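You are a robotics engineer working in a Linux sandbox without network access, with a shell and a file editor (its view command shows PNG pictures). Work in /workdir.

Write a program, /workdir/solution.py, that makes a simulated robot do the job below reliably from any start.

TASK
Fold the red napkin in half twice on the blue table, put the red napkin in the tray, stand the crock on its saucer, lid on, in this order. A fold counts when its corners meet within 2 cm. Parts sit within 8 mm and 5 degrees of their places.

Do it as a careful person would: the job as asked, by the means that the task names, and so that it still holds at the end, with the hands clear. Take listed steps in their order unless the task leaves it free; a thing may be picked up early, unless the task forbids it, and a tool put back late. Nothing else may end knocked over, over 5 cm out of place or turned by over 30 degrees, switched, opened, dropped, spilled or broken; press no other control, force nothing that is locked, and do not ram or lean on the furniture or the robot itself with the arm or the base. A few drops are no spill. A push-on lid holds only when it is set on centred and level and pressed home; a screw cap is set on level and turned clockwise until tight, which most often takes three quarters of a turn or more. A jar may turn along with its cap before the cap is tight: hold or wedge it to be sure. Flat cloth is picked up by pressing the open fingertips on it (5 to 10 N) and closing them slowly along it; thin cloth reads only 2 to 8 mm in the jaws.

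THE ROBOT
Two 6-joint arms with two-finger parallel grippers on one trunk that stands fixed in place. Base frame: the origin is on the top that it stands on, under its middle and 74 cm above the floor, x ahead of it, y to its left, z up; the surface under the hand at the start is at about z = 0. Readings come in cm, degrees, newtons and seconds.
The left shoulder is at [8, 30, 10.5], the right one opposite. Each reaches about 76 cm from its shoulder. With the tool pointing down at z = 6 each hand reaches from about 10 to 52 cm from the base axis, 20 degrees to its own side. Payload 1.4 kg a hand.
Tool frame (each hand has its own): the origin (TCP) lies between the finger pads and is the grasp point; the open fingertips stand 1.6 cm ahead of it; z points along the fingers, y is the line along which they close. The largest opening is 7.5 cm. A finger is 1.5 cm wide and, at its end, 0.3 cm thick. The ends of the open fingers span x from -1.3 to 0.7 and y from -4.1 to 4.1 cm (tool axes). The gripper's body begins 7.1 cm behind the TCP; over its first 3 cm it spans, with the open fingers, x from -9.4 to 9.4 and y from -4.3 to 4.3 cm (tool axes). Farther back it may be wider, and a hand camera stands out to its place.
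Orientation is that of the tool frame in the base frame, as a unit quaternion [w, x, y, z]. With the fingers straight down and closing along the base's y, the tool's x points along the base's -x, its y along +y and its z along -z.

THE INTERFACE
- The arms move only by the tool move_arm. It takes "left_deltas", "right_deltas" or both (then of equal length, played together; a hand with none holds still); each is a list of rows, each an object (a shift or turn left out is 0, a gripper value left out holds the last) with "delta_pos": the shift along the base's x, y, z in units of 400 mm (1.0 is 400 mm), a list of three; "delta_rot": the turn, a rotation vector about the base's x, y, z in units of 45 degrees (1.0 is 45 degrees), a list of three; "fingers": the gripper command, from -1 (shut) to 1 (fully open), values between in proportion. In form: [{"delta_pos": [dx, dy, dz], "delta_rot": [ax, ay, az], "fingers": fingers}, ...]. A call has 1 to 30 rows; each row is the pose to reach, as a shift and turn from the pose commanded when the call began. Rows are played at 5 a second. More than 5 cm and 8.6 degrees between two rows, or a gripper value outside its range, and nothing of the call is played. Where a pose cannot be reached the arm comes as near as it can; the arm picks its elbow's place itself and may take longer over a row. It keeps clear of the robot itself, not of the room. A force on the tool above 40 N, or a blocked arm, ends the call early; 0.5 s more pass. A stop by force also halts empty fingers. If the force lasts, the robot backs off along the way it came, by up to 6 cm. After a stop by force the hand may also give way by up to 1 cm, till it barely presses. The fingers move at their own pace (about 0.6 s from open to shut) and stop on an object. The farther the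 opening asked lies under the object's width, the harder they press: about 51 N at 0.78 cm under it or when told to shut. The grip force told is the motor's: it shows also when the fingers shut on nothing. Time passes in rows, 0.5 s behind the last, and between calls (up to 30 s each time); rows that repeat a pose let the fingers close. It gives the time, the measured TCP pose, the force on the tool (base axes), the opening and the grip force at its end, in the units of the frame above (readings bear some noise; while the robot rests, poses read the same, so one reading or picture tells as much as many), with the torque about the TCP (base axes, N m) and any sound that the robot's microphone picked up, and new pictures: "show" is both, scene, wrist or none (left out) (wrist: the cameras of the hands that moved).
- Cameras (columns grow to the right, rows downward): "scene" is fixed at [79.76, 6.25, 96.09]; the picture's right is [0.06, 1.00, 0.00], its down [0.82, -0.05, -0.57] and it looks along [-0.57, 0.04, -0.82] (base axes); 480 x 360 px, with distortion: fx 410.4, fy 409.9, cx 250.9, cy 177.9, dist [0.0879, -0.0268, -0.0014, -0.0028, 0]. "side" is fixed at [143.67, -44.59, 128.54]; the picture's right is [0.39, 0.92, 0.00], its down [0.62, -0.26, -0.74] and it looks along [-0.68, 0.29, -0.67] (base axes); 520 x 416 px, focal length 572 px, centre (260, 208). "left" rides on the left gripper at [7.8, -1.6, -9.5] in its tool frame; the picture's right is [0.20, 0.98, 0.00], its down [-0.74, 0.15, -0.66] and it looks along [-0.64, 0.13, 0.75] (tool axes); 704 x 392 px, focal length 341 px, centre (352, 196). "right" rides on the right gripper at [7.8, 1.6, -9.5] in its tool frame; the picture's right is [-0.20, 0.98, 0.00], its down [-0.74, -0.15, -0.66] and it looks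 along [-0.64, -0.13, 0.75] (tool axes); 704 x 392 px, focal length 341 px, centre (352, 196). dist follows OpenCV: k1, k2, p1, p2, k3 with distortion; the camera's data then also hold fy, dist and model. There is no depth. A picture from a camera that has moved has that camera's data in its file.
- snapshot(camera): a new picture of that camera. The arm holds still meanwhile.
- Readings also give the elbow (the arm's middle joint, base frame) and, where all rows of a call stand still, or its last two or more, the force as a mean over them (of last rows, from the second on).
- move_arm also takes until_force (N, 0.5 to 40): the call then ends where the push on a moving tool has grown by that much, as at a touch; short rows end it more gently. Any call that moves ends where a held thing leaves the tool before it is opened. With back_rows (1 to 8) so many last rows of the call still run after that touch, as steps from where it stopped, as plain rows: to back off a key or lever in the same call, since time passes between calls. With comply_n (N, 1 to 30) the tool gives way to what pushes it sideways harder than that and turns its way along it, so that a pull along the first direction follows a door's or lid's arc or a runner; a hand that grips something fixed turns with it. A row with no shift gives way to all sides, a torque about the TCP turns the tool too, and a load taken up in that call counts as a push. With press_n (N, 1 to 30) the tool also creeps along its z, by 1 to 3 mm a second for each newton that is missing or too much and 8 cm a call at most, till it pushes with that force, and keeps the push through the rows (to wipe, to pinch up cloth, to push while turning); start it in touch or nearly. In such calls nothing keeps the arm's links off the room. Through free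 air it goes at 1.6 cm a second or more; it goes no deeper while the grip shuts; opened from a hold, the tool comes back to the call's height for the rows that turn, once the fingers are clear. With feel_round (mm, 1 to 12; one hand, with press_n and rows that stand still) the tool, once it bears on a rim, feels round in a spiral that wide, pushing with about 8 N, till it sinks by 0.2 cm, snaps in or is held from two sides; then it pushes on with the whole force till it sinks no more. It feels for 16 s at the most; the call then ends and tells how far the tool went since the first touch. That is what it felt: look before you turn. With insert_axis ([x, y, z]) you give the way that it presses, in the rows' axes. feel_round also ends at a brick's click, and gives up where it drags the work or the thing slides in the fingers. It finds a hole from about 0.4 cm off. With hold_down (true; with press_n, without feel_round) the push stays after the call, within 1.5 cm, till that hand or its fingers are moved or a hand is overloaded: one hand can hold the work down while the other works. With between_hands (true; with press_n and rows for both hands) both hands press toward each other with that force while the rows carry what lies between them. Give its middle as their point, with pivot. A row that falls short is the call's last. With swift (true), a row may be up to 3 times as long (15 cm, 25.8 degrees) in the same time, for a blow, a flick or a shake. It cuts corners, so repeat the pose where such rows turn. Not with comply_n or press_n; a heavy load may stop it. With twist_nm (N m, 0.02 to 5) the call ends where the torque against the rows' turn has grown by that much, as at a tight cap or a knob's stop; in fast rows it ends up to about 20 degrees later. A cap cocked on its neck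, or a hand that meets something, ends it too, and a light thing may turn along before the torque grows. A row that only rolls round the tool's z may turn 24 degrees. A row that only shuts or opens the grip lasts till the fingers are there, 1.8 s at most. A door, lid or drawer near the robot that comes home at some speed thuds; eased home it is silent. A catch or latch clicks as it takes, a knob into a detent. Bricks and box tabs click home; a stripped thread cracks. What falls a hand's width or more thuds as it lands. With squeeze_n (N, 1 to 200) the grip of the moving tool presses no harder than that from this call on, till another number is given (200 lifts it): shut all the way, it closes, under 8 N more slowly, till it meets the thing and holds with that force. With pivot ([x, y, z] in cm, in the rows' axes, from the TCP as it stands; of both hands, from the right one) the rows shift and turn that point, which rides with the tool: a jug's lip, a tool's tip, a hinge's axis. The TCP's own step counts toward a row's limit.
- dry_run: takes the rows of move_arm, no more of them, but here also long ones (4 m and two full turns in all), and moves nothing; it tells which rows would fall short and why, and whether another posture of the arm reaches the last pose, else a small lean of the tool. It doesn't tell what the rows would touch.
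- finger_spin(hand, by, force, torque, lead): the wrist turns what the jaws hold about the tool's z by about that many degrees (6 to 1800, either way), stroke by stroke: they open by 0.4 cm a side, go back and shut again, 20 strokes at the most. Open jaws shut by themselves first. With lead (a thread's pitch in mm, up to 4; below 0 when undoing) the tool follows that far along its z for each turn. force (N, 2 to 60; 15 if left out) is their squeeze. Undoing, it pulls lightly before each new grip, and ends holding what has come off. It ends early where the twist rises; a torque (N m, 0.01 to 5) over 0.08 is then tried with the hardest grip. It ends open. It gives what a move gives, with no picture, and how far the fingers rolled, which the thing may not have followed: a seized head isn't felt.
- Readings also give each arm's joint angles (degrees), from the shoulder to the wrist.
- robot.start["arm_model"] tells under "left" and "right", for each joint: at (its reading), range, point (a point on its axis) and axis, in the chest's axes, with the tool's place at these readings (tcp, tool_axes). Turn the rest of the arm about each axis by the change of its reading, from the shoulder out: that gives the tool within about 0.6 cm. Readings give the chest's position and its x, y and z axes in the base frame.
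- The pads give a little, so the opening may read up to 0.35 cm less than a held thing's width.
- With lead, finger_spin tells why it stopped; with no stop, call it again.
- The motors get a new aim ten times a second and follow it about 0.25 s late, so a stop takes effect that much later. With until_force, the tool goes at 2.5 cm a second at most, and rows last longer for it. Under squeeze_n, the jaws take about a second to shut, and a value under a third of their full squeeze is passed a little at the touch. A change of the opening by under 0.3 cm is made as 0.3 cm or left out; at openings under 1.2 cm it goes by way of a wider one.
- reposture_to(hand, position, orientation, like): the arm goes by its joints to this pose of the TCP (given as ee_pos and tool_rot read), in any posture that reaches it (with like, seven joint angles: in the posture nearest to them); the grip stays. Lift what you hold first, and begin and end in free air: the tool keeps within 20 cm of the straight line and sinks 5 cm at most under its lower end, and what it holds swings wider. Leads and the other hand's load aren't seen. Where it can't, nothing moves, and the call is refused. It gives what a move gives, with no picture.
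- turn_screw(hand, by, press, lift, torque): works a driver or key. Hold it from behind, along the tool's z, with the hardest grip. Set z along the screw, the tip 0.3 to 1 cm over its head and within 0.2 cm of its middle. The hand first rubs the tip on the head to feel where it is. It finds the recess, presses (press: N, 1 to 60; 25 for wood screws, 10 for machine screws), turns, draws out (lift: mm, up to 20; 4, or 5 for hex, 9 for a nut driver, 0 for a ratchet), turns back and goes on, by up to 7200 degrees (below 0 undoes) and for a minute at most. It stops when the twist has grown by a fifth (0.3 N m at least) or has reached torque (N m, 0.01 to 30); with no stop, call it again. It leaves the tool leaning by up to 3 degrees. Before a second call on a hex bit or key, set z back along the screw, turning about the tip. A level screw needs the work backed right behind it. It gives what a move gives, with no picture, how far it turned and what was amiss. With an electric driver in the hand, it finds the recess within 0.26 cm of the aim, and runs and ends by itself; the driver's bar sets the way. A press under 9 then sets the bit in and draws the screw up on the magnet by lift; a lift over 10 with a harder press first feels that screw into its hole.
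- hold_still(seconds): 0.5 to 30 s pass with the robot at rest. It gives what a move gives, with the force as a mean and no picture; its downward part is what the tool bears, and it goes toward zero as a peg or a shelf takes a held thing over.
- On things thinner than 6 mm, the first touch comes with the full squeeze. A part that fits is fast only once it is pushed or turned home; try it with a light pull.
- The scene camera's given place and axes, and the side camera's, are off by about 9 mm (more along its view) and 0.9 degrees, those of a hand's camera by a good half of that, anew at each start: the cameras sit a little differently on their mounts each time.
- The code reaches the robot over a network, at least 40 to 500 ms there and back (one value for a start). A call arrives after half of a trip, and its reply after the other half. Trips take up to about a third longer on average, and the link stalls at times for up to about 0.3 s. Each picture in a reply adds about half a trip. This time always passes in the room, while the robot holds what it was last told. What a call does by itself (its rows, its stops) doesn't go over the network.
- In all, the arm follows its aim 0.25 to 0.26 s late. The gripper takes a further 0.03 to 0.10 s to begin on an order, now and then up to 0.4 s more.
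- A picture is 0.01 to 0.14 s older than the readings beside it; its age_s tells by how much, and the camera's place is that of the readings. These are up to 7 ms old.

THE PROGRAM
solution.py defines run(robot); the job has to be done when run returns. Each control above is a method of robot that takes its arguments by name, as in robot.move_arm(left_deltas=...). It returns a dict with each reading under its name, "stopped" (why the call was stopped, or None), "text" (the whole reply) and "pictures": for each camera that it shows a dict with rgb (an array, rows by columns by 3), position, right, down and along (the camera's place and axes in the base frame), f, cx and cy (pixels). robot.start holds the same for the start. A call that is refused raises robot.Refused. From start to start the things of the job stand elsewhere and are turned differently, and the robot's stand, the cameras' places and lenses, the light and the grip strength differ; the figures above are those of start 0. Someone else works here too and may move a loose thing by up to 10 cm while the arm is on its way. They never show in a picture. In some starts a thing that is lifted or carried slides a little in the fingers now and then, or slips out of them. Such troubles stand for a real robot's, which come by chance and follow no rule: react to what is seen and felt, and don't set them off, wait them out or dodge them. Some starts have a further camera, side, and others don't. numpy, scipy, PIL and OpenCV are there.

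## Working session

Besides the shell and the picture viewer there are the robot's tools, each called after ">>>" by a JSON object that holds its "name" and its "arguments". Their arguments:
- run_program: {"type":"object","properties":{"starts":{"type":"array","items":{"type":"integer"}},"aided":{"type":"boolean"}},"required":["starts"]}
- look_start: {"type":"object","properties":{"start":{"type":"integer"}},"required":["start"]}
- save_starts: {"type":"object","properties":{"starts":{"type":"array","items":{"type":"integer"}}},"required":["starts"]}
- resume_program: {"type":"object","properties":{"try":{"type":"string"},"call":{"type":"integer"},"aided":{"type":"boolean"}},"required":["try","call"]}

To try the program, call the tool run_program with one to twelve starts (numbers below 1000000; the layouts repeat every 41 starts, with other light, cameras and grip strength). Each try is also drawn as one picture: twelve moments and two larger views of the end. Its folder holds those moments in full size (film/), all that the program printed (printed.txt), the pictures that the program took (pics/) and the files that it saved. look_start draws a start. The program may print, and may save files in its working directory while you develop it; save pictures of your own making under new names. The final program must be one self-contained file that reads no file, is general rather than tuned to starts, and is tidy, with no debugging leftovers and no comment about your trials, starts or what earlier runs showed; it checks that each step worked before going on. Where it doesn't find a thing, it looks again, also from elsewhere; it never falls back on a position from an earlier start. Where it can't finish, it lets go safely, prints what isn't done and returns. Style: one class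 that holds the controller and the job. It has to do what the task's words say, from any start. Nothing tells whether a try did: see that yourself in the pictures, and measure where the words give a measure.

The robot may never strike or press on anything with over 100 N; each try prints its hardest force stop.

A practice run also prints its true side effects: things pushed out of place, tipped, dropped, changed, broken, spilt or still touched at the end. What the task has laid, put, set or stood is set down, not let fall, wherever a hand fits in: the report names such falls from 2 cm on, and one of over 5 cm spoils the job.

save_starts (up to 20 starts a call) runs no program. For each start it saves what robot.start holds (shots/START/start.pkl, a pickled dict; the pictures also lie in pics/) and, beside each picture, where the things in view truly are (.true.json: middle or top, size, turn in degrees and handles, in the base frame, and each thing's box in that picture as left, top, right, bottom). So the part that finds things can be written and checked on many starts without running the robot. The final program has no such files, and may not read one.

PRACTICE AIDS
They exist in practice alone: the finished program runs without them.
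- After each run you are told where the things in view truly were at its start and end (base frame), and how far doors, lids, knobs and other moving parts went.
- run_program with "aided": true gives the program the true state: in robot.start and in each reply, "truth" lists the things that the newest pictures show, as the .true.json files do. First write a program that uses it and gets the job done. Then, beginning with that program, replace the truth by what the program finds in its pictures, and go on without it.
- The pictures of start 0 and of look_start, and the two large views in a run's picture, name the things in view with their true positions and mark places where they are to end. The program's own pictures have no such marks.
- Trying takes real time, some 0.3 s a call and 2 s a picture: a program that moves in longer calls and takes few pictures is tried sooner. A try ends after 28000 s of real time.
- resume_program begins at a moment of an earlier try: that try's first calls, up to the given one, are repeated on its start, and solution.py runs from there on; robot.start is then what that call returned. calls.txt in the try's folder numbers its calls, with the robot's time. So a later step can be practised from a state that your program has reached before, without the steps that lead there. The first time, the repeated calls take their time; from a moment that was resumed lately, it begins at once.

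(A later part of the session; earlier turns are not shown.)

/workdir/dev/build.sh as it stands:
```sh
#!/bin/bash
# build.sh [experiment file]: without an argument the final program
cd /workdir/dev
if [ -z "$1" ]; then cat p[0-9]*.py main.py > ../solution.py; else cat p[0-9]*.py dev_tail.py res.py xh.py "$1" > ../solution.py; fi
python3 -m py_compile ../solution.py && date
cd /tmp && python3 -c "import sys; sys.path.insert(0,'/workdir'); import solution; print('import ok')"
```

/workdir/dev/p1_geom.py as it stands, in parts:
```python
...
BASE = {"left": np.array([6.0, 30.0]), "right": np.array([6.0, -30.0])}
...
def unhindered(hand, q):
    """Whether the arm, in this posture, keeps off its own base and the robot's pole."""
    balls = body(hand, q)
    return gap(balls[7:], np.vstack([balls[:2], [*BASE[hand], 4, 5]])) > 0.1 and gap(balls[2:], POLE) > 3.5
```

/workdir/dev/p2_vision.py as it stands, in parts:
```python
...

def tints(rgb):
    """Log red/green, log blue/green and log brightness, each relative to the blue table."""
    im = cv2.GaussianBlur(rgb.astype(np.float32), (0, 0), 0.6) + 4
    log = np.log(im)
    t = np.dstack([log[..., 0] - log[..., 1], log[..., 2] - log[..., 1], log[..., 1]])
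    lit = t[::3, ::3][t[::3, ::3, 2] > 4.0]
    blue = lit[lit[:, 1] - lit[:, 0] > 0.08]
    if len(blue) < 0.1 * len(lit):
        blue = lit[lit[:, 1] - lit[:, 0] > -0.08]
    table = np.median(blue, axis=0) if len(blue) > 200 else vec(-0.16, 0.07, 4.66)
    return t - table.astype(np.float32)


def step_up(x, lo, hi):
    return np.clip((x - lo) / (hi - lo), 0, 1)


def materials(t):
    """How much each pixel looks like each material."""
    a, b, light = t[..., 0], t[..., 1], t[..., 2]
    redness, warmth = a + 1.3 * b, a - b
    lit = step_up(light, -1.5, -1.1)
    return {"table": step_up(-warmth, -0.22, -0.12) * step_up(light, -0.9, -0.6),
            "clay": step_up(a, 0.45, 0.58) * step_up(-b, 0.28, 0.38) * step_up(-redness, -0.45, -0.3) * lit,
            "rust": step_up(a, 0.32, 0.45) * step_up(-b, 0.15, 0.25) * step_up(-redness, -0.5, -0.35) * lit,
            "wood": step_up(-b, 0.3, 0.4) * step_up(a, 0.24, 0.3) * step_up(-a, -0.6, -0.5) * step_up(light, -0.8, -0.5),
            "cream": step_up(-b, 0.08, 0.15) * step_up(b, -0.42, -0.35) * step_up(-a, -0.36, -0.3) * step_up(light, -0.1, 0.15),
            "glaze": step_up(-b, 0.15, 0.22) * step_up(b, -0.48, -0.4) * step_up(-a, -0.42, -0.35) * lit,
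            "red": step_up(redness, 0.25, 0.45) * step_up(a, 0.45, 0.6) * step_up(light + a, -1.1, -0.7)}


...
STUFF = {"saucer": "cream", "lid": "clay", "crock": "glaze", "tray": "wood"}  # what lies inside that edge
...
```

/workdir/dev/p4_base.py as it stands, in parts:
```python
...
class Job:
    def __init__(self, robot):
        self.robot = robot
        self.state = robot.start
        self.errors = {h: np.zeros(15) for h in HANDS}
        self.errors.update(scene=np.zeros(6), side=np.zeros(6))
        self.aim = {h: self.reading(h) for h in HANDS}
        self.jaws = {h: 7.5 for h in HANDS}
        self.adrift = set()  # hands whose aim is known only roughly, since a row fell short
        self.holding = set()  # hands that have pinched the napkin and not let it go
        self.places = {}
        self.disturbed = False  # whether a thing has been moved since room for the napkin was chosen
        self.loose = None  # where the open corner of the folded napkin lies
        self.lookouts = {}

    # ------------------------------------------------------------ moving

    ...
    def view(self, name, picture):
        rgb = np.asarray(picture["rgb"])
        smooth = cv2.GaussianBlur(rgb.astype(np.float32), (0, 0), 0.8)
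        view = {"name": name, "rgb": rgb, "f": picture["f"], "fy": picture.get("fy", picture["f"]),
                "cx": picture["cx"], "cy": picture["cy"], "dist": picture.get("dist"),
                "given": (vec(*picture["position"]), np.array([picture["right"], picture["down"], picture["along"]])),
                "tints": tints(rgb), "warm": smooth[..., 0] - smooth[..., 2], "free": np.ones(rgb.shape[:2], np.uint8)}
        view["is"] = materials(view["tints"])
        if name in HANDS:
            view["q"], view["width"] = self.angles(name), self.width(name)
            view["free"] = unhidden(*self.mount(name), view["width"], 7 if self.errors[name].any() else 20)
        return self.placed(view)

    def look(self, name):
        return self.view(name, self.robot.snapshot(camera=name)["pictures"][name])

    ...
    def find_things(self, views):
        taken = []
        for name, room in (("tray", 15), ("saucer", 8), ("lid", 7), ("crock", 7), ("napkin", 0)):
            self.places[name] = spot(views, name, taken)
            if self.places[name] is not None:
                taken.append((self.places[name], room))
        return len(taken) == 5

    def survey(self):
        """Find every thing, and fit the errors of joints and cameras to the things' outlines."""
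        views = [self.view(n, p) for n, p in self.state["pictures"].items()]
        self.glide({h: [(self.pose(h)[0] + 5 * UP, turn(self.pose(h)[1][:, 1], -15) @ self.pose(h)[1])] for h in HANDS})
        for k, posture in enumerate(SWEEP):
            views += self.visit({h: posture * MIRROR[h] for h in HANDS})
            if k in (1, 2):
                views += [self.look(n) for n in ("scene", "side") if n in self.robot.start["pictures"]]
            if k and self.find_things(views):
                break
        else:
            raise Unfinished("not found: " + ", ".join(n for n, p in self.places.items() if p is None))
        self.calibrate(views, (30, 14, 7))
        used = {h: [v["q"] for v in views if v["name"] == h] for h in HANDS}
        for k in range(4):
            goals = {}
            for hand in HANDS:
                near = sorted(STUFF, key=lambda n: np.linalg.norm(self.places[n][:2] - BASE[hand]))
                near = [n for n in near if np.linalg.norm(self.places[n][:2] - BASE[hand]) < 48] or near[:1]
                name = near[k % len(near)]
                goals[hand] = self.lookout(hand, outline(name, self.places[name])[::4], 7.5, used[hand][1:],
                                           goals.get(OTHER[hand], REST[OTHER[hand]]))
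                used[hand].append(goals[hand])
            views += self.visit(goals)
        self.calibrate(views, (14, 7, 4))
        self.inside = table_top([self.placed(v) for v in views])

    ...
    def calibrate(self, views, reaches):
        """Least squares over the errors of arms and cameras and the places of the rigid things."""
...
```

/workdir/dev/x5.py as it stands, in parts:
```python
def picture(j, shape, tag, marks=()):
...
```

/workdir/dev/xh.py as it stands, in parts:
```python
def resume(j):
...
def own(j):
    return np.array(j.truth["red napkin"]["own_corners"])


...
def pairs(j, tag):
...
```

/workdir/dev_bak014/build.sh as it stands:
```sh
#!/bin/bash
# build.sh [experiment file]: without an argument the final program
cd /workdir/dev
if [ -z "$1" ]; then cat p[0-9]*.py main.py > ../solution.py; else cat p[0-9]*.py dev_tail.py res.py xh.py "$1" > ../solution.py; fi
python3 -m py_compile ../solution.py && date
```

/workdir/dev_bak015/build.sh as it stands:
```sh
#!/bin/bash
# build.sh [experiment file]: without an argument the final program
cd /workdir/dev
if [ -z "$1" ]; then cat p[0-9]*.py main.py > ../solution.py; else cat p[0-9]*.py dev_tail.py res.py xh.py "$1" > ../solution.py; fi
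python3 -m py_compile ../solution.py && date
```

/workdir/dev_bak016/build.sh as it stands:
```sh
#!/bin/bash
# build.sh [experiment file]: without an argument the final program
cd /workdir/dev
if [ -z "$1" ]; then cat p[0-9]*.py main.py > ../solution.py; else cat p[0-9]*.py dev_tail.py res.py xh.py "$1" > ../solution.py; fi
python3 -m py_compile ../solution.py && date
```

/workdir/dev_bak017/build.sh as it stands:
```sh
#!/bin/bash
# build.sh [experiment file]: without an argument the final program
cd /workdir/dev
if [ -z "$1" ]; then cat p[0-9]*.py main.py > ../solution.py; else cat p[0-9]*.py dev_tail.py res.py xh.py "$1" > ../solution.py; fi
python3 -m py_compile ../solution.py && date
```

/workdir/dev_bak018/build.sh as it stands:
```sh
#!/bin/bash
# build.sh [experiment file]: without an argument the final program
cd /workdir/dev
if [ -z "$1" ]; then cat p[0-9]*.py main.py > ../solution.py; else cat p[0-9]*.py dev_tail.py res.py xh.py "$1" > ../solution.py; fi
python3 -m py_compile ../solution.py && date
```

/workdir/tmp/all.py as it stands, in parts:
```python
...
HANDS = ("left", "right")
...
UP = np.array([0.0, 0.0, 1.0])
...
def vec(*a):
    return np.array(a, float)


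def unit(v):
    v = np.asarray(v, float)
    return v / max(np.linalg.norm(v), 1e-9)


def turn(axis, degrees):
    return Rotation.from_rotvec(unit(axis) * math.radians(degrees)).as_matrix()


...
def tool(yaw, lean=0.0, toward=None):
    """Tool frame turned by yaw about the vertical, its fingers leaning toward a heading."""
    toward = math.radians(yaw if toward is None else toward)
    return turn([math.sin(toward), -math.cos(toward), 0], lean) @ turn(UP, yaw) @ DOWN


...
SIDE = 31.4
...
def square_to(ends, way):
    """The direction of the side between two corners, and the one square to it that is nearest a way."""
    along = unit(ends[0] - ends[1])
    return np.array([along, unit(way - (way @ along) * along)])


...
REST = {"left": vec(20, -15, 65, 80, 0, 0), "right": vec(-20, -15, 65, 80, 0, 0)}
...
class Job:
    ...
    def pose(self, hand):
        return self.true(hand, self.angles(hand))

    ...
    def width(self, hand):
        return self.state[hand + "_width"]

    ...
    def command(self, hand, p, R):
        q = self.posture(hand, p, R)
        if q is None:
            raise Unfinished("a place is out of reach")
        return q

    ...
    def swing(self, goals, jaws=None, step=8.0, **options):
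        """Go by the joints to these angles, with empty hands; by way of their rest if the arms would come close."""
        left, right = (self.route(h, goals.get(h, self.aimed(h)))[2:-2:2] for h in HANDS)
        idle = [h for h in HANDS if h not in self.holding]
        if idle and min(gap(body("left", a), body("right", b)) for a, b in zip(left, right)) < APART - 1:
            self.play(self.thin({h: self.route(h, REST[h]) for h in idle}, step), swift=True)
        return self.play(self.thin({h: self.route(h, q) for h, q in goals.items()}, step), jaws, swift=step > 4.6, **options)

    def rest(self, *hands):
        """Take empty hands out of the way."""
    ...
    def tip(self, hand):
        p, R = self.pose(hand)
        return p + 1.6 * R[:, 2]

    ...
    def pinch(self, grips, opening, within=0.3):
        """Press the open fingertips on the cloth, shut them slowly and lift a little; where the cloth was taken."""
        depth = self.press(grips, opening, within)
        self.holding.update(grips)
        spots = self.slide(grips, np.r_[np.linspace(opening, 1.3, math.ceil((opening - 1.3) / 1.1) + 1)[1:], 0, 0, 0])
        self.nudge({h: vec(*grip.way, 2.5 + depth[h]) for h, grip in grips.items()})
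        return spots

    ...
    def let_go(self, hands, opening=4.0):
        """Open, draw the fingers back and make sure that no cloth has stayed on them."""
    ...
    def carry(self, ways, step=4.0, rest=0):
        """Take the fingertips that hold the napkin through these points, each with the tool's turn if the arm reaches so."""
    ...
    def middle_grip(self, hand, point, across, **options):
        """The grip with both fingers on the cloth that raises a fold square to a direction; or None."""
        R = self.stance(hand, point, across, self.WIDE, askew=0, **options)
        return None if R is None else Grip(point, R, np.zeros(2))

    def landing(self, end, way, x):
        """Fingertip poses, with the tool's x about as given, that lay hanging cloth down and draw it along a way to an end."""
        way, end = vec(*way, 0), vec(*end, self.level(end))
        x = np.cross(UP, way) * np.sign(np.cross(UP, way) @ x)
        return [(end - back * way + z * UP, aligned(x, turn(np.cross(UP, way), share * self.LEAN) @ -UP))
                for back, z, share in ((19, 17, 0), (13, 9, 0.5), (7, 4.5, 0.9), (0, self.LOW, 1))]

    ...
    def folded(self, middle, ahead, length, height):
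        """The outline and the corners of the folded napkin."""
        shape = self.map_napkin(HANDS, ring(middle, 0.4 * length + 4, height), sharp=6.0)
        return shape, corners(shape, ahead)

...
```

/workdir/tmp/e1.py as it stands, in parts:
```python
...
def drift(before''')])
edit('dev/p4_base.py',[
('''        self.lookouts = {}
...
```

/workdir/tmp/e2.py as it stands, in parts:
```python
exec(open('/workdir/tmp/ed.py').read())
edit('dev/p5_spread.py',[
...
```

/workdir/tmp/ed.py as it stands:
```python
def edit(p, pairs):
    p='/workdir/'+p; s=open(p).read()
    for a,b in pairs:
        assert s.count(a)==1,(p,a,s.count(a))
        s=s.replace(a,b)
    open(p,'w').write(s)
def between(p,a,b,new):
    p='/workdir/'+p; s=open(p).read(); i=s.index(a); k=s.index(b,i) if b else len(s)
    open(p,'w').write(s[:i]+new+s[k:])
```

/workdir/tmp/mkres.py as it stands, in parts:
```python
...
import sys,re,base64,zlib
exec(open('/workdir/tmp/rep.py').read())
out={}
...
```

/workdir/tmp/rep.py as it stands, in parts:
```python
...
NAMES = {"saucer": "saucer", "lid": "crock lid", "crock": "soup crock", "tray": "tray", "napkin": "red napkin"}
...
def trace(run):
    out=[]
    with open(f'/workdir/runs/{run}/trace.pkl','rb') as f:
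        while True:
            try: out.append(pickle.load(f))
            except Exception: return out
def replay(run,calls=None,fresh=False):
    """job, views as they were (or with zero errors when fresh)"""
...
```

```bash
cd /workdir; python3 - <<'E'
exec(open('tmp/ed.py').read())
between('dev/p2_vision.py','def tints(rgb):','def step_up','''def log_colours(rgb):
    """Log red/green, log blue/green and log brightness."""
    log = np.log(cv2.GaussianBlur(rgb.astype(np.float32), (0, 0), 0.6) + 4)
    return np.dstack([log[..., 0] - log[..., 1], log[..., 2] - log[..., 1], log[..., 1]])


def blueness(colour):
    return colour[..., 1] - colour[..., 0]


def bluest(colours):
    """The colour of the bluest large part of a picture."""
    coarse = colours[::3, ::3]
    lit = coarse[coarse[..., 2] >= min(4.0, np.median(coarse[..., 2]))]
    return np.median(lit[blueness(lit) > np.percentile(blueness(lit), 95) - 0.15], axis=0)


''')
edit('dev/p2_vision.py',[('"""How much each pixel looks like each material."""','"""How much each pixel looks like each material, by its log colour less the table\'s."""')])
edit('dev/p4_base.py',[
('''"tints": tints(rgb), "warm"''','''"colours": log_colours(rgb), "warm"'''),
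('''        view["is"] = materials(view["tints"])
''','''        self.blues.setdefault(name, []).append(bluest(view["colours"]))
        self.paint(view)
'''),
('''    def look(self, name):''','''    def paint(self, view):
        """Tell the materials in a picture by comparison with the table, the bluest thing in its camera's first pictures."""
        seen, known = bluest(view["colours"]), max(self.blues[view["name"]][:5], key=blueness)
        view["tints"] = view["colours"] - (seen if abs(blueness(seen - known)) < 0.1 else known)
        view["is"] = materials(view["tints"])

    def look(self, name):'''),
('''            if k and self.find_things(views):
                break
''','''            for view in views if k else ():
                self.paint(view)
            if k and self.find_things(views):
                break
'''),
('''        self.lookouts = {}
''','''        self.lookouts = {}
        self.blues = {}  # of each camera, the bluest colour in each of its pictures
'''),
])
edit('dev/p1_geom.py',[('''[*BASE[hand], 4, 5]])) > 0.1 and''','''[*BASE[hand], 4, 5]])) > 0.6 and''')])
E
grep -n "tints(" dev/*.py tmp/rep.py | head
python3 - <<'E'
exec(open('/workdir/tmp/rep.py').read())
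for run in ('018_start586','018_start202','018_start470'):
    j,V=replay(run,calls=range(0,20),fresh=True)
    V=V[:V.index([v for v in V if v['name']=='scene'][1])+1] if 0 else V[:9]
    for v in V: j.paint(v)
    print(run,j.find_things(V),{n:np.round(p,1).tolist() for n,p in j.places.items() if p is not None})
    j.calibrate(V,(30,14,7)); T=V[-1]['truth']
    print([np.round(j.places[n][:2]-T[NAMES[n]]['centre'][:2],2) for n in STUFF], j.errors['left'][:6])
E
```

```text
018_start586 True {'tray': [40.0, 40.0, 3.0, 0.0], 'saucer': [41.7, -11.5, 0.0], 'lid': [13.8, -11.5, 0.0], 'crock': [38.2, -38.7, 0.0], 'napkin': [33.5, 7.7, 0.0]}
[array([ 0.25, -0.05]), array([0.33, 0.12]), array([ 0.04, -0.11]), array([ 0.63, -0.16])] [-0.05 -0.04 -0.09  4.83  1.09 -1.01]
018_start202 True {'tray': [32.5, 71.0, -3.0, 0.0], 'saucer': [39.9, 8.7, 0.0], 'lid': [17.3, 1.9, 0.0], 'crock': [36.6, -10.9, 0.0], 'napkin': [25.7, 28.5, 0.0]}
[array([-0.45,  0.62]), array([-0.34,  0.72]), array([-0.51,  0.58]), array([-0.06,  0.47])] [ 0.16  0.1   0.02 -1.35 -0.54 -2.9 ]
018_start470 True {'tray': [26.5, 47.0, 3.0, 0.0], 'saucer': [32.0, -6.2, 0.0], 'lid': [8.0, -12.4, 0.0], 'crock': [20.8, -34.0, 0.0], 'napkin': [14.5, 8.4, 0.0]}
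[array([-0.12,  0.42]), array([-0.07,  0.24]), array([-0.15,  0.32]), array([-0.34,  0.76])] [-0.03  0.02  0.06  3.36  0.01  0.72]
```

```bash
cd /workdir; cat > dev/x13.py <<'E'


def rel(j, tag, h):
    C = own(j) - j.tip(h)
    j.log("R", tag, "tip", j.tip(h), "w", j.width(h), *[f"{np.round(c, 1)} {np.linalg.norm(c):.1f}" for c in C])


def experiment(j):
    resume(j)
    j.look("scene")
    pairs(j, "start")
    c = np.array(j.truth["red napkin"]["centre"][:2])
    j.rest(*HANDS)
    point, along, h = vec(43.0, 17.6), unit(vec(0.03, 1)), "left"
    C = own(j) - vec(*point, 0)
    j.log("R flat", *[f"{np.round(c, 1)} {np.linalg.norm(c):.1f}" for c in C])
    j.WIDE = 7.5
    grip = j.middle_grip(h, point, along, other=REST["right"])
    j.pinch({h: grip}, j.WIDE, within=0.15)
    j.look("scene"); rel(j, "pinched", h)
    R = j.pose(h)[1]
    for z in (10, 21):
        j.carry({h: [(vec(*point, z), R)]}, step=2.2, rest=2)
        j.look("scene"); rel(j, f"up {z}", h)
    R2 = turn(UP, -75) @ R
    j.carry({h: [(vec(36, 14, 22), R2)]}, step=2.2, rest=2)
    j.look("scene"); rel(j, "turned", h)
    eye = tool(80, 62)
    j.swing({"right": j.command("right", vec(34, -6, 14), turn(eye[:, 1], -25) @ eye)}, {"right": 7.5})
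    j.look("right")
    j.rest("right")
    j.carry({h: [(vec(34, 26, 20), R)]}, step=2.2, rest=2)
    j.LEAN = 60
    stops = j.landing(vec(34, 10), vec(0, -1), R[:, 0])
    j.carry({h: stops}, step=2.2)
    j.look("scene"); rel(j, "laid", h)
    j.look(h)
    j.let_go([h], 3.0)
    j.look("scene"); pairs(j, "released")
    j.folded(vec(34, 17), vec(0, 1), SIDE / 2, 1.0)
E
dev/build.sh x13.py
```

```text
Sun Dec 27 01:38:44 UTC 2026
import ok
```

>>> {"name": "resume_program", "arguments": {"try": "018_start540", "call": 217, "aided": true}}

```text
start 540: the program ran to its end; ended at 354 s after 34 calls; force stops 0; side effects: none; picture: runs/022_start540/film.png
truly, at the start (base frame, cm): red napkin middle [34.6, 15.0, 1.5], its own corners [[41.6, 14.3, 0.1], [35.3, 20.9, 0.1], [25.5, 19.4, 0.3], [29.6, -0.2, 0.3]], 27% lying open; blue table top [19.5, 10.0, 0.0], turned 90.0 degrees; tray tray top [38.0, 45.0, 0.6], turned 90.0 degrees; saucer middle [42.6, -7.2, 0.8], turned -45.0 degrees; soup crock middle [29.2, -28.7, 3.3], turned 82.0 degrees; crock lid middle [17.0, -13.8, 2.0], turned 163.0 degrees; tray middle [38.0, 45.0, 1.1], turned 90.0 degrees
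truly, at the end (base frame, cm): red napkin middle [34.6, 15.3, 0.6], its own corners [[40.6, 21.3, 0.1], [40.0, 20.3, 1.7], [42.1, 23.6, 0.1], [41.7, 23.2, 0.1]], 27% lying open; blue table top [19.5, 10.0, 0.0], turned 90.0 degrees; tray tray top [37.0, 47.1, 0.6], turned 83.0 degrees; saucer middle [42.6, -7.2, 0.8], turned -45.0 degrees; soup crock middle [29.2, -28.7, 3.3], turned 82.0 degrees; crock lid middle [17.0, -13.8, 2.0], turned 163.0 degrees; tray middle [37.0, 47.1, 1.1], turned 83.0 degrees
```

```bash
cd /workdir; R=$(ls -d runs/* | tail -1); cat $R/log.txt | cut -c1-260; ls $R/pics/*.png
```

```text
[0 302s] resume 018_start540:217 1
[1 302s] P start (3.4, 30.5) 1-2 [-3.  -1.4] z 1.2 0.3 at [51.4 32.6] 0-3 [-1.4  0.3] z 0.4 1.1 at [50.3  2.1] top 1.6
[2 302s]    ! move_arm ['left hand out of reach, approached as far as the arm can: row 4 (row 4: joint 6 at its end (1 is at the shoulder); short by 0.7 cm and 5.0 degrees)']
[4 306s] R flat [  5.9 -15.2   0.4] 16.3 [ 5.4 13.6  1.2] 14.7 [ 8.4 15.   0.3] 17.2 [  7.3 -15.5   1.1] 17.2
[11 322s] pinch left [43.0, 17.6] at [43.19 17.67 -0.01] op 7.5 y [0.0, 1.0, 0.0] z [0.0, 0.0, -1.0] w 0.21 corner 1 at 11.5
[12 322s] R pinched tip [42.68 17.96  1.23] w 0.21 [  5.6 -12.8  -1. ] 14.0 [ 5.5 10.1 -0. ] 11.5 [ 8.6 12.7 -1. ] 15.4 [  7.3 -13.8  -0.1] 15.6
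[14 324s] R up 10 tip [43.21 17.61  9.62] w 0.21 [ 5.9 -7.  -9.4] 13.1 [ 5.5  5.  -8.1] 11.0 [ 8.4  6.9 -9.5] 14.4 [ 7.5 -7.9 -8.5] 13.8
[16 326s] R up 21 tip [43.09 17.59 20.14] w 0.21 [  6.6   0.7 -11.3] 13.1 [  4.2   2.7 -10. ] 11.2 [  6.1   2.6 -13.2] 14.8 [  7.9   2.2 -12.5] 15.0
[18 330s] R turned tip [36.35 13.63 21.56] w 0.21 [  0.9  -6.8 -11.9] 13.7 [  2.6  -4.8 -10.6] 11.9 [  2.   -7.2 -13.6] 15.5 [  0.4  -8.4 -13. ] 15.5
[24 341s] R laid tip [34.23 10.17  2.19] w 0.21 [ 6.3 11.1 -2.1] 12.9 [ 5.7 10.  -0.6] 11.5 [ 7.9 13.3 -2.1] 15.6 [ 7.5 13.  -2.1] 15.2
[25 341s] let_go {'left': '[34.2, 10.2, 2.2]'}
[25 341s]    nap held [[40.6, 21.3, 0.1], [39.9, 20.2, 1.6], [42.1, 23.5, 0.1], [41.7, 23.1, 0.1]] 0.24 5.6 sides 2.0 0.6 | 4.2 2.1 diag 2.7 3.7
[29 346s] P released (2.0, 4.2) [0.  0.  0.1] [-0.6 -1.   1.7] [1.5 2.3 0.1] [1.1 1.9 0.1] top 4.6
[34 353s] map area 257 box [[42.6, 23.6], [25.7, 24.3], [27.6, 8.3], [42.6, 5.9]] sides [16.94 16.05 15.24 17.64] blunt [0.63 2.57 0.8  1.27] ragged 1.48
[34 353s]    nap  [[40.6, 21.3, 0.1], [40.0, 20.3, 1.7], [42.1, 23.6, 0.1], [41.7, 23.2, 0.1]] 0.27 4.6 sides 2.0 0.6 | 4.2 2.2 diag 2.7 3.7
[34 353s] real 218
runs/022_start540/pics/254_left.png
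runs/022_start540/pics/255_scene.png
runs/022_start540/pics/267_scene.png
runs/022_start540/pics/269_scene.png
runs/022_start540/pics/271_scene.png
runs/022_start540/pics/273_scene.png
runs/022_start540/pics/275_right.png
runs/022_start540/pics/279_scene.png
runs/022_start540/pics/280_left.png
runs/022_start540/pics/284_scene.png
runs/022_start540/pics/286_left.png
runs/022_start540/pics/287_scene.png
runs/022_start540/pics/289_left.png
```

```bash
cd /workdir; rm -f tmp/m.png; python3 - <<'E'
from PIL import Image
d='runs/022_start540/pics/'
W=Image.new('RGB',(1408,392*2+300))
for i,f in enumerate(['275_right','280_left','286_left','289_left']): W.paste(Image.open(d+f+'.png'),((i%2)*704,(i//2)*392))
for i,f in enumerate(['269_scene','271_scene','273_scene','284_scene']): W.paste(Image.open(d+f+'.png').crop((210,130,390,290)).resize((340,300),Image.BICUBIC),(i*352,784))
W.save('tmp/m.png')
E
```

```text
(no output)
```

View /workdir/tmp/m.png

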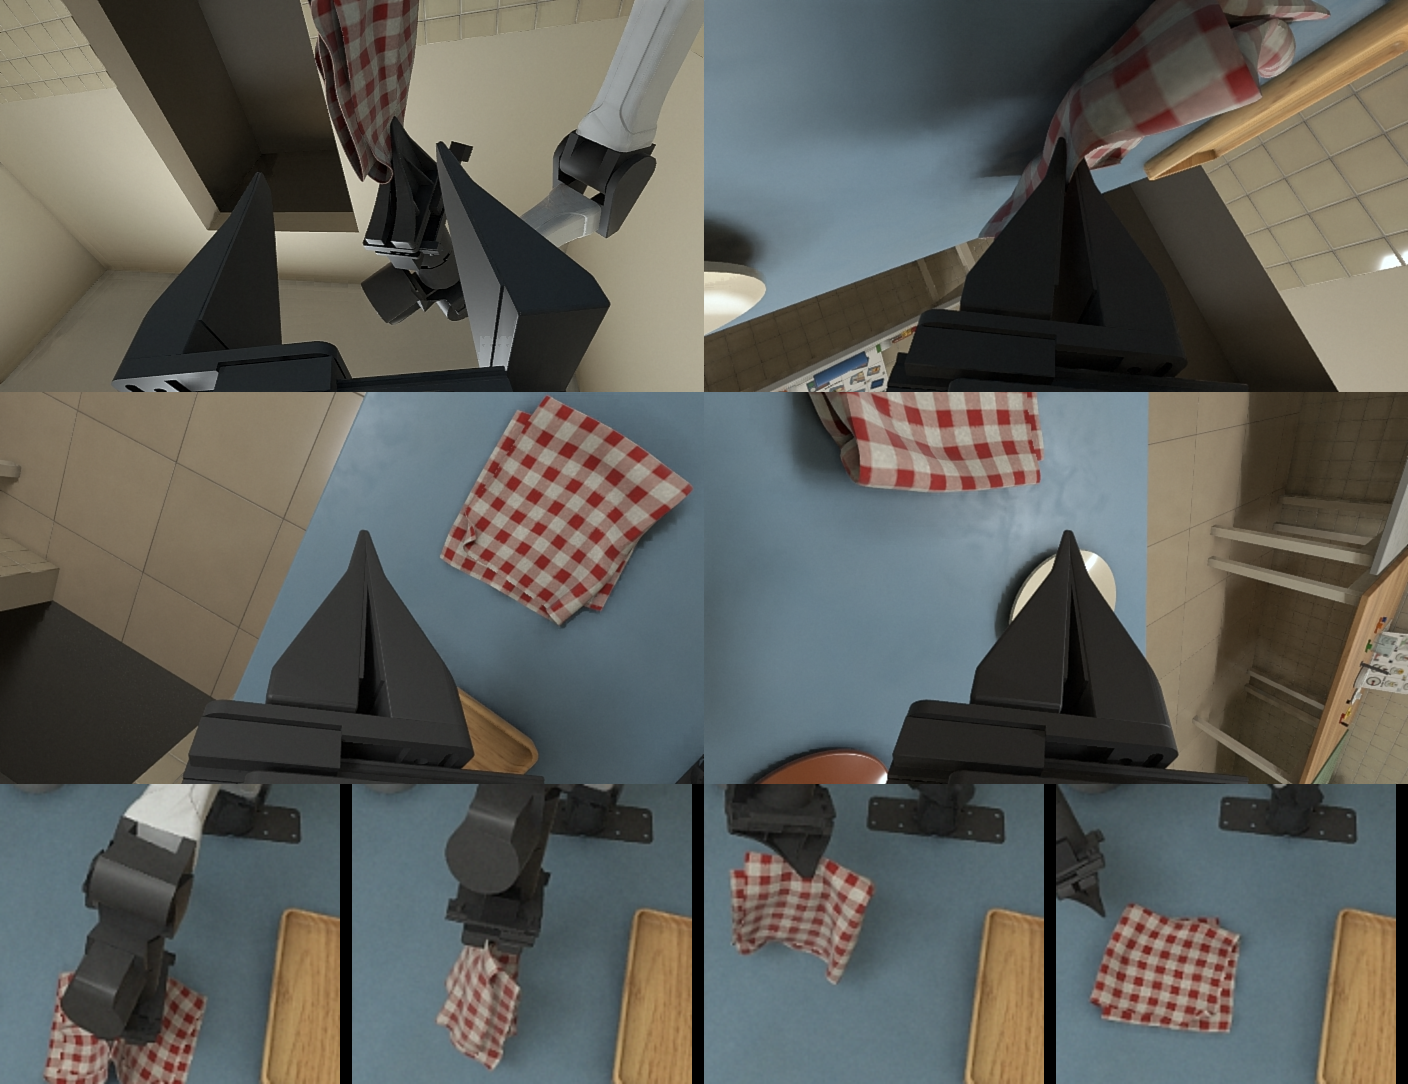

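```bash
cd /workdir; cat tmp/f2.py; timeout 300 python3 - <<'E'
exec(open('/workdir/tmp/rep.py').read())
for run in sorted(glob.glob('/workdir/runs/018_*')):
    run=run.split('/')[-1]; E=[t for t in trace(run) if t[0]=='ev']
    for i,t in enumerate(E):
        if t[2]=='over' and len(t[3]['spots'])==1:
            d=t[3]; way=square_to(d['starts']+d['ends'],d['ends'].mean(0)-d['starts'].mean(0)); 
            prev=[e for e in E[:i] if e[2]=='lies'][-1][3]['C']
            mov=np.argsort(np.linalg.norm(prev[:,:2]-d['starts'].mean(0),axis=1)); m=sorted(mov[:2],key=lambda k:prev[k,2]); s=sorted(mov[2:],key=lambda k:prev[k,2])
            f=lambda v: np.round(way@v[:2],1).tolist()
            print(run[-3:],'w',d['w'],'before mov',f(prev[m[1]]-prev[m[0]]),'stat',f(prev[s[1]]-prev[s[0]]))
            for e in E[i+1:i+6]:
                if e[2] in('over','flat'): break
                if e[2] in ('release','lies'):
                    C=e[3]['C']; print('   ',e[2],'mov',f(C[m[1]]-C[m[0]]),'stat',f(C[s[1]]-C[s[0]]),'m-s',f(C[m].mean(0)-C[s].mean(0)),'slid',f(C[s].mean(0)-prev[s].mean(0)),'z',C[s+m,2])
E
```

```text
import sys,re
exec(open('/workdir/tmp/rep.py').read())
np.set_printoptions(precision=1,suppress=True,linewidth=220,floatmode='fixed',sign=' ')
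R=sys.argv[1]; want=int(sys.argv[2])
for d in sorted(glob.glob(f'/workdir/runs/{R}_*')):
    run=d.split('/')[-1]; E=[t for t in trace(run) if t[0]=='ev']
    for i,e in enumerate(E):
        if e[2]!='over' or len(e[3]['spots'])!=(2 if want==1 else 1): continue
        o=e[3]; nxt=lambda tag,n=0:([x[3] for x in E[i:] if x[2]==tag]+[None]*3)[n]
        pre=[x[3] for x in E[:i] if x[2] in ('flat','lies')][-1]; C0=pre['C']; rel=nxt('release'); now=nxt('now'); la=nxt('lies'); lb=nxt('lies',1)
        if la is None: continue
        if want==1:
            lb=nxt('lies',2) if nxt('lies',2) and nxt('lies',2)['length']>20 else lb
        if lb is None: lb=la
        ends=o['ends']; lat=unit(ends[0]-ends[1]); way=vec(lat[1],-lat[0])
        if way@(ends.mean(0)-o['starts'].mean(0))<0: way=-way
        k=np.argsort(C0[:,:2]@way); C1,Ch,Ca,Cb=o['C'],rel['C'],la['C'],lb['C']
        if want==1:
            tops=sorted(k[:2],key=lambda k:-C0[k,:2]@lat); bots=sorted(k[2:],key=lambda k:-C0[k,:2]@lat)
            for n,h in enumerate(HANDS):
                B=np.array([way,lat*(1,-1)[n]]); f=lambda v:B@v[:2]; t,b=tops[n],bots[n]; rt=rel['tips'][h]
                print(run[9:],e[1],o['variant'],h[0],'w%.2f'%o['w'][h],'st-c',f(o['starts'][n]-C0[t,:2]),'z%.1f'%C0[t,2],'spot-c',f(o['spots'][h]-C0[t]),'|end-c',f(ends[n]-C0[b,:2]),'drift',f(Ch[b]-C0[b]),'now-c',f(now['now'][n]-Ch[b,:2]),'|rel-bot',f(rt-Ch[b]),'z%.1f'%rt[2],'flap %.1f'%np.linalg.norm(Ch[t]-rt),'top-rel',f(Ca[t]-rt),'z%.1f'%Ca[t,2],'Ea',f(Ca[t]-Ca[b]),'Eb',f(Cb[t]-Cb[b]),'%.1f'%(Cb[t,2]-Cb[b,2]))
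        else:
            h=list(o['spots'])[0]; B=np.array([way,lat]); f=lambda v:B@v[:2]; rt=rel['tips'][h]
            print(run[9:],e[1],o['variant'],h[0],'w',o['w'][h],'ends len %.1f'%np.linalg.norm(ends[0]-ends[1]),'spot-startmid',f(o['spots'][h][:2]-o['starts'].mean(0)),'rel-nowmid',f(rt[:2]-now['now'].mean(0)),'now-ends',f(now['now'][0]-ends[0]))
            for t in k[:2]: print('    top',t,'c-start',f(C0[t,:2]-o['starts'][0]),'z %.1f'%C0[t,2],'held c-rel',f(Ch[t]-rt),'z %.1f'%Ch[t,2],'lies c-now',f(Ca[t,:2]-now['now'][0]),'z %.1f'%Ca[t,2],'ironed',f(Cb[t,:2]-now['now'][0]),'z %.1f'%Cb[t,2])
            for t in k[2:]: print('    bot',t,'c-end',f(C0[t,:2]-ends[0]),'z %.1f'%C0[t,2],'drift',f(Ch[t]-C0[t]),'lies c-now',f(Ca[t,:2]-now['now'][0]),'z %.1f'%Ca[t,2],'ironed',f(Cb[t,:2]-now['now'][0]),'z %.1f'%Cb[t,2])
206 w {'right': 0.3} before mov [-1.0, 0.5] stat [1.4, 0.2]
    release mov [-0.9, -0.9] stat [1.7, -0.3] m-s [-1.1, -5.7] slid [-0.3, 0.3] z [0.3 0.3 2.2 3.7]
    lies mov [-0.1, 3.9] stat [1.7, -0.3] m-s [-0.4, -2.4] slid [-0.3, 0.3] z [0.3 0.3 0.8 1.4]
    lies mov [-0.3, 3.3] stat [1.7, -0.3] m-s [-0.3, -1.8] slid [-0.3, -0.0] z [0.3 0.2 0.3 0.7]
345 w {'right': 0.28} before mov [-0.1, 0.3] stat [-1.8, -0.4]
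    release mov [0.7, -0.2] stat [-1.7, -0.2] m-s [-0.6, -4.9] slid [-0.4, -0.0] z [0.2 0.9 2.7 4. ]
    lies mov [0.8, 1.7] stat [-1.7, -0.2] m-s [-0.3, -0.7] slid [-0.4, -0.0] z [0.1 0.8 1.7 0.6]
    lies mov [0.5, 1.4] stat [-1.6, -0.1] m-s [-0.0, -0.6] slid [-0.4, 0.0] z [0.1 0.6 1.4 0.5]
372 w {'left': 0.42} before mov [-2.4, 1.5] stat [-0.7, 0.5]
    release mov [-1.4, 3.0] stat [-0.7, 0.4] m-s [-2.0, -6.0] slid [-0.3, -0.3] z [0.1 0.3 3.3 5.3]
    lies mov [-2.1, -0.5] stat [-0.8, 0.3] m-s [-1.7, 0.3] slid [-0.3, -0.3] z [0.1 0.2 1.2 1. ]
    lies mov [-1.9, 0.0] stat [-0.7, 0.4] m-s [-1.4, 0.4] slid [-0.5, -0.4] z [0.1 0.2 0.3 0.8]
439 w {'right': 0.82} before mov [-0.3, -0.2] stat [-1.6, -0.3]
    release mov [7.3, 1.3] stat [-1.7, -0.2] m-s [-4.1, -7.0] slid [-0.2, 0.0] z [0.1 1.6 0.5 5.3]
    lies mov [8.6, 8.4] stat [-1.6, 0.0] m-s [-3.7, -3.9] slid [-0.1, 0.1] z [0.2 1.3 0.3 1.2]
    lies mov [9.1, 8.0] stat [-1.0, 0.3] m-s [-4.0, -3.8] slid [0.7, -0.3] z [0.2 0.7 0.3 0.7]
439 w {'right': 0.42} before mov [0.6, -0.5] stat [-2.9, -1.4]
    release mov [0.5, -0.3] stat [-3.1, -1.1] m-s [0.1, -4.9] slid [-0.2, 0.6] z [0.1 1.2 3.8 4.3]
    lies mov [0.6, -0.4] stat [-3.5, -1.3] m-s [0.9, 0.6] slid [-0.4, 0.6] z [0.1 0.3 0.8 0.8]
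    lies mov [0.7, -0.6] stat [-3.5, -1.2] m-s [1.0, 0.4] slid [0.1, -0.3] z [0.1 0.3 0.7 0.4]
494 w {'left': 0.4} before mov [-1.4, 0.5] stat [-2.1, -0.4]
    release mov [-1.8, 0.6] stat [-1.9, -0.2] m-s [-0.5, -5.6] slid [-0.2, 0.8] z [0.1 2.2 2.8 4.2]
    lies mov [-1.2, 1.3] stat [-1.2, -0.3] m-s [-0.3, -0.6] slid [0.3, 1.0] z [0.1 1.9 2.9 1.3]
    lies mov [-1.5, 0.7] stat [-0.5, -0.3] m-s [-0.5, -0.4] slid [0.4, 1.0] z [0.1 1.3 1.8 0.8]
540 w {'left': 0.39} before mov [1.5, -0.2] stat [-3.0, -2.0]
    release mov [1.6, 0.4] stat [-3.1, -2.0] m-s [0.4, -4.8] slid [-0.1, -0.3] z [0.1 0.9 3.8 4.3]
    lies mov [1.3, -0.4] stat [-3.0, -1.9] m-s [-0.1, 0.2] slid [-0.1, -0.3] z [0.1 0.4 1.8 0.5]
    lies mov [1.4, -0.5] stat [-3.3, -2.2] m-s [0.1, 0.4] slid [-0.4, -0.6] z [0.1 0.2 1.4 0.2]
```

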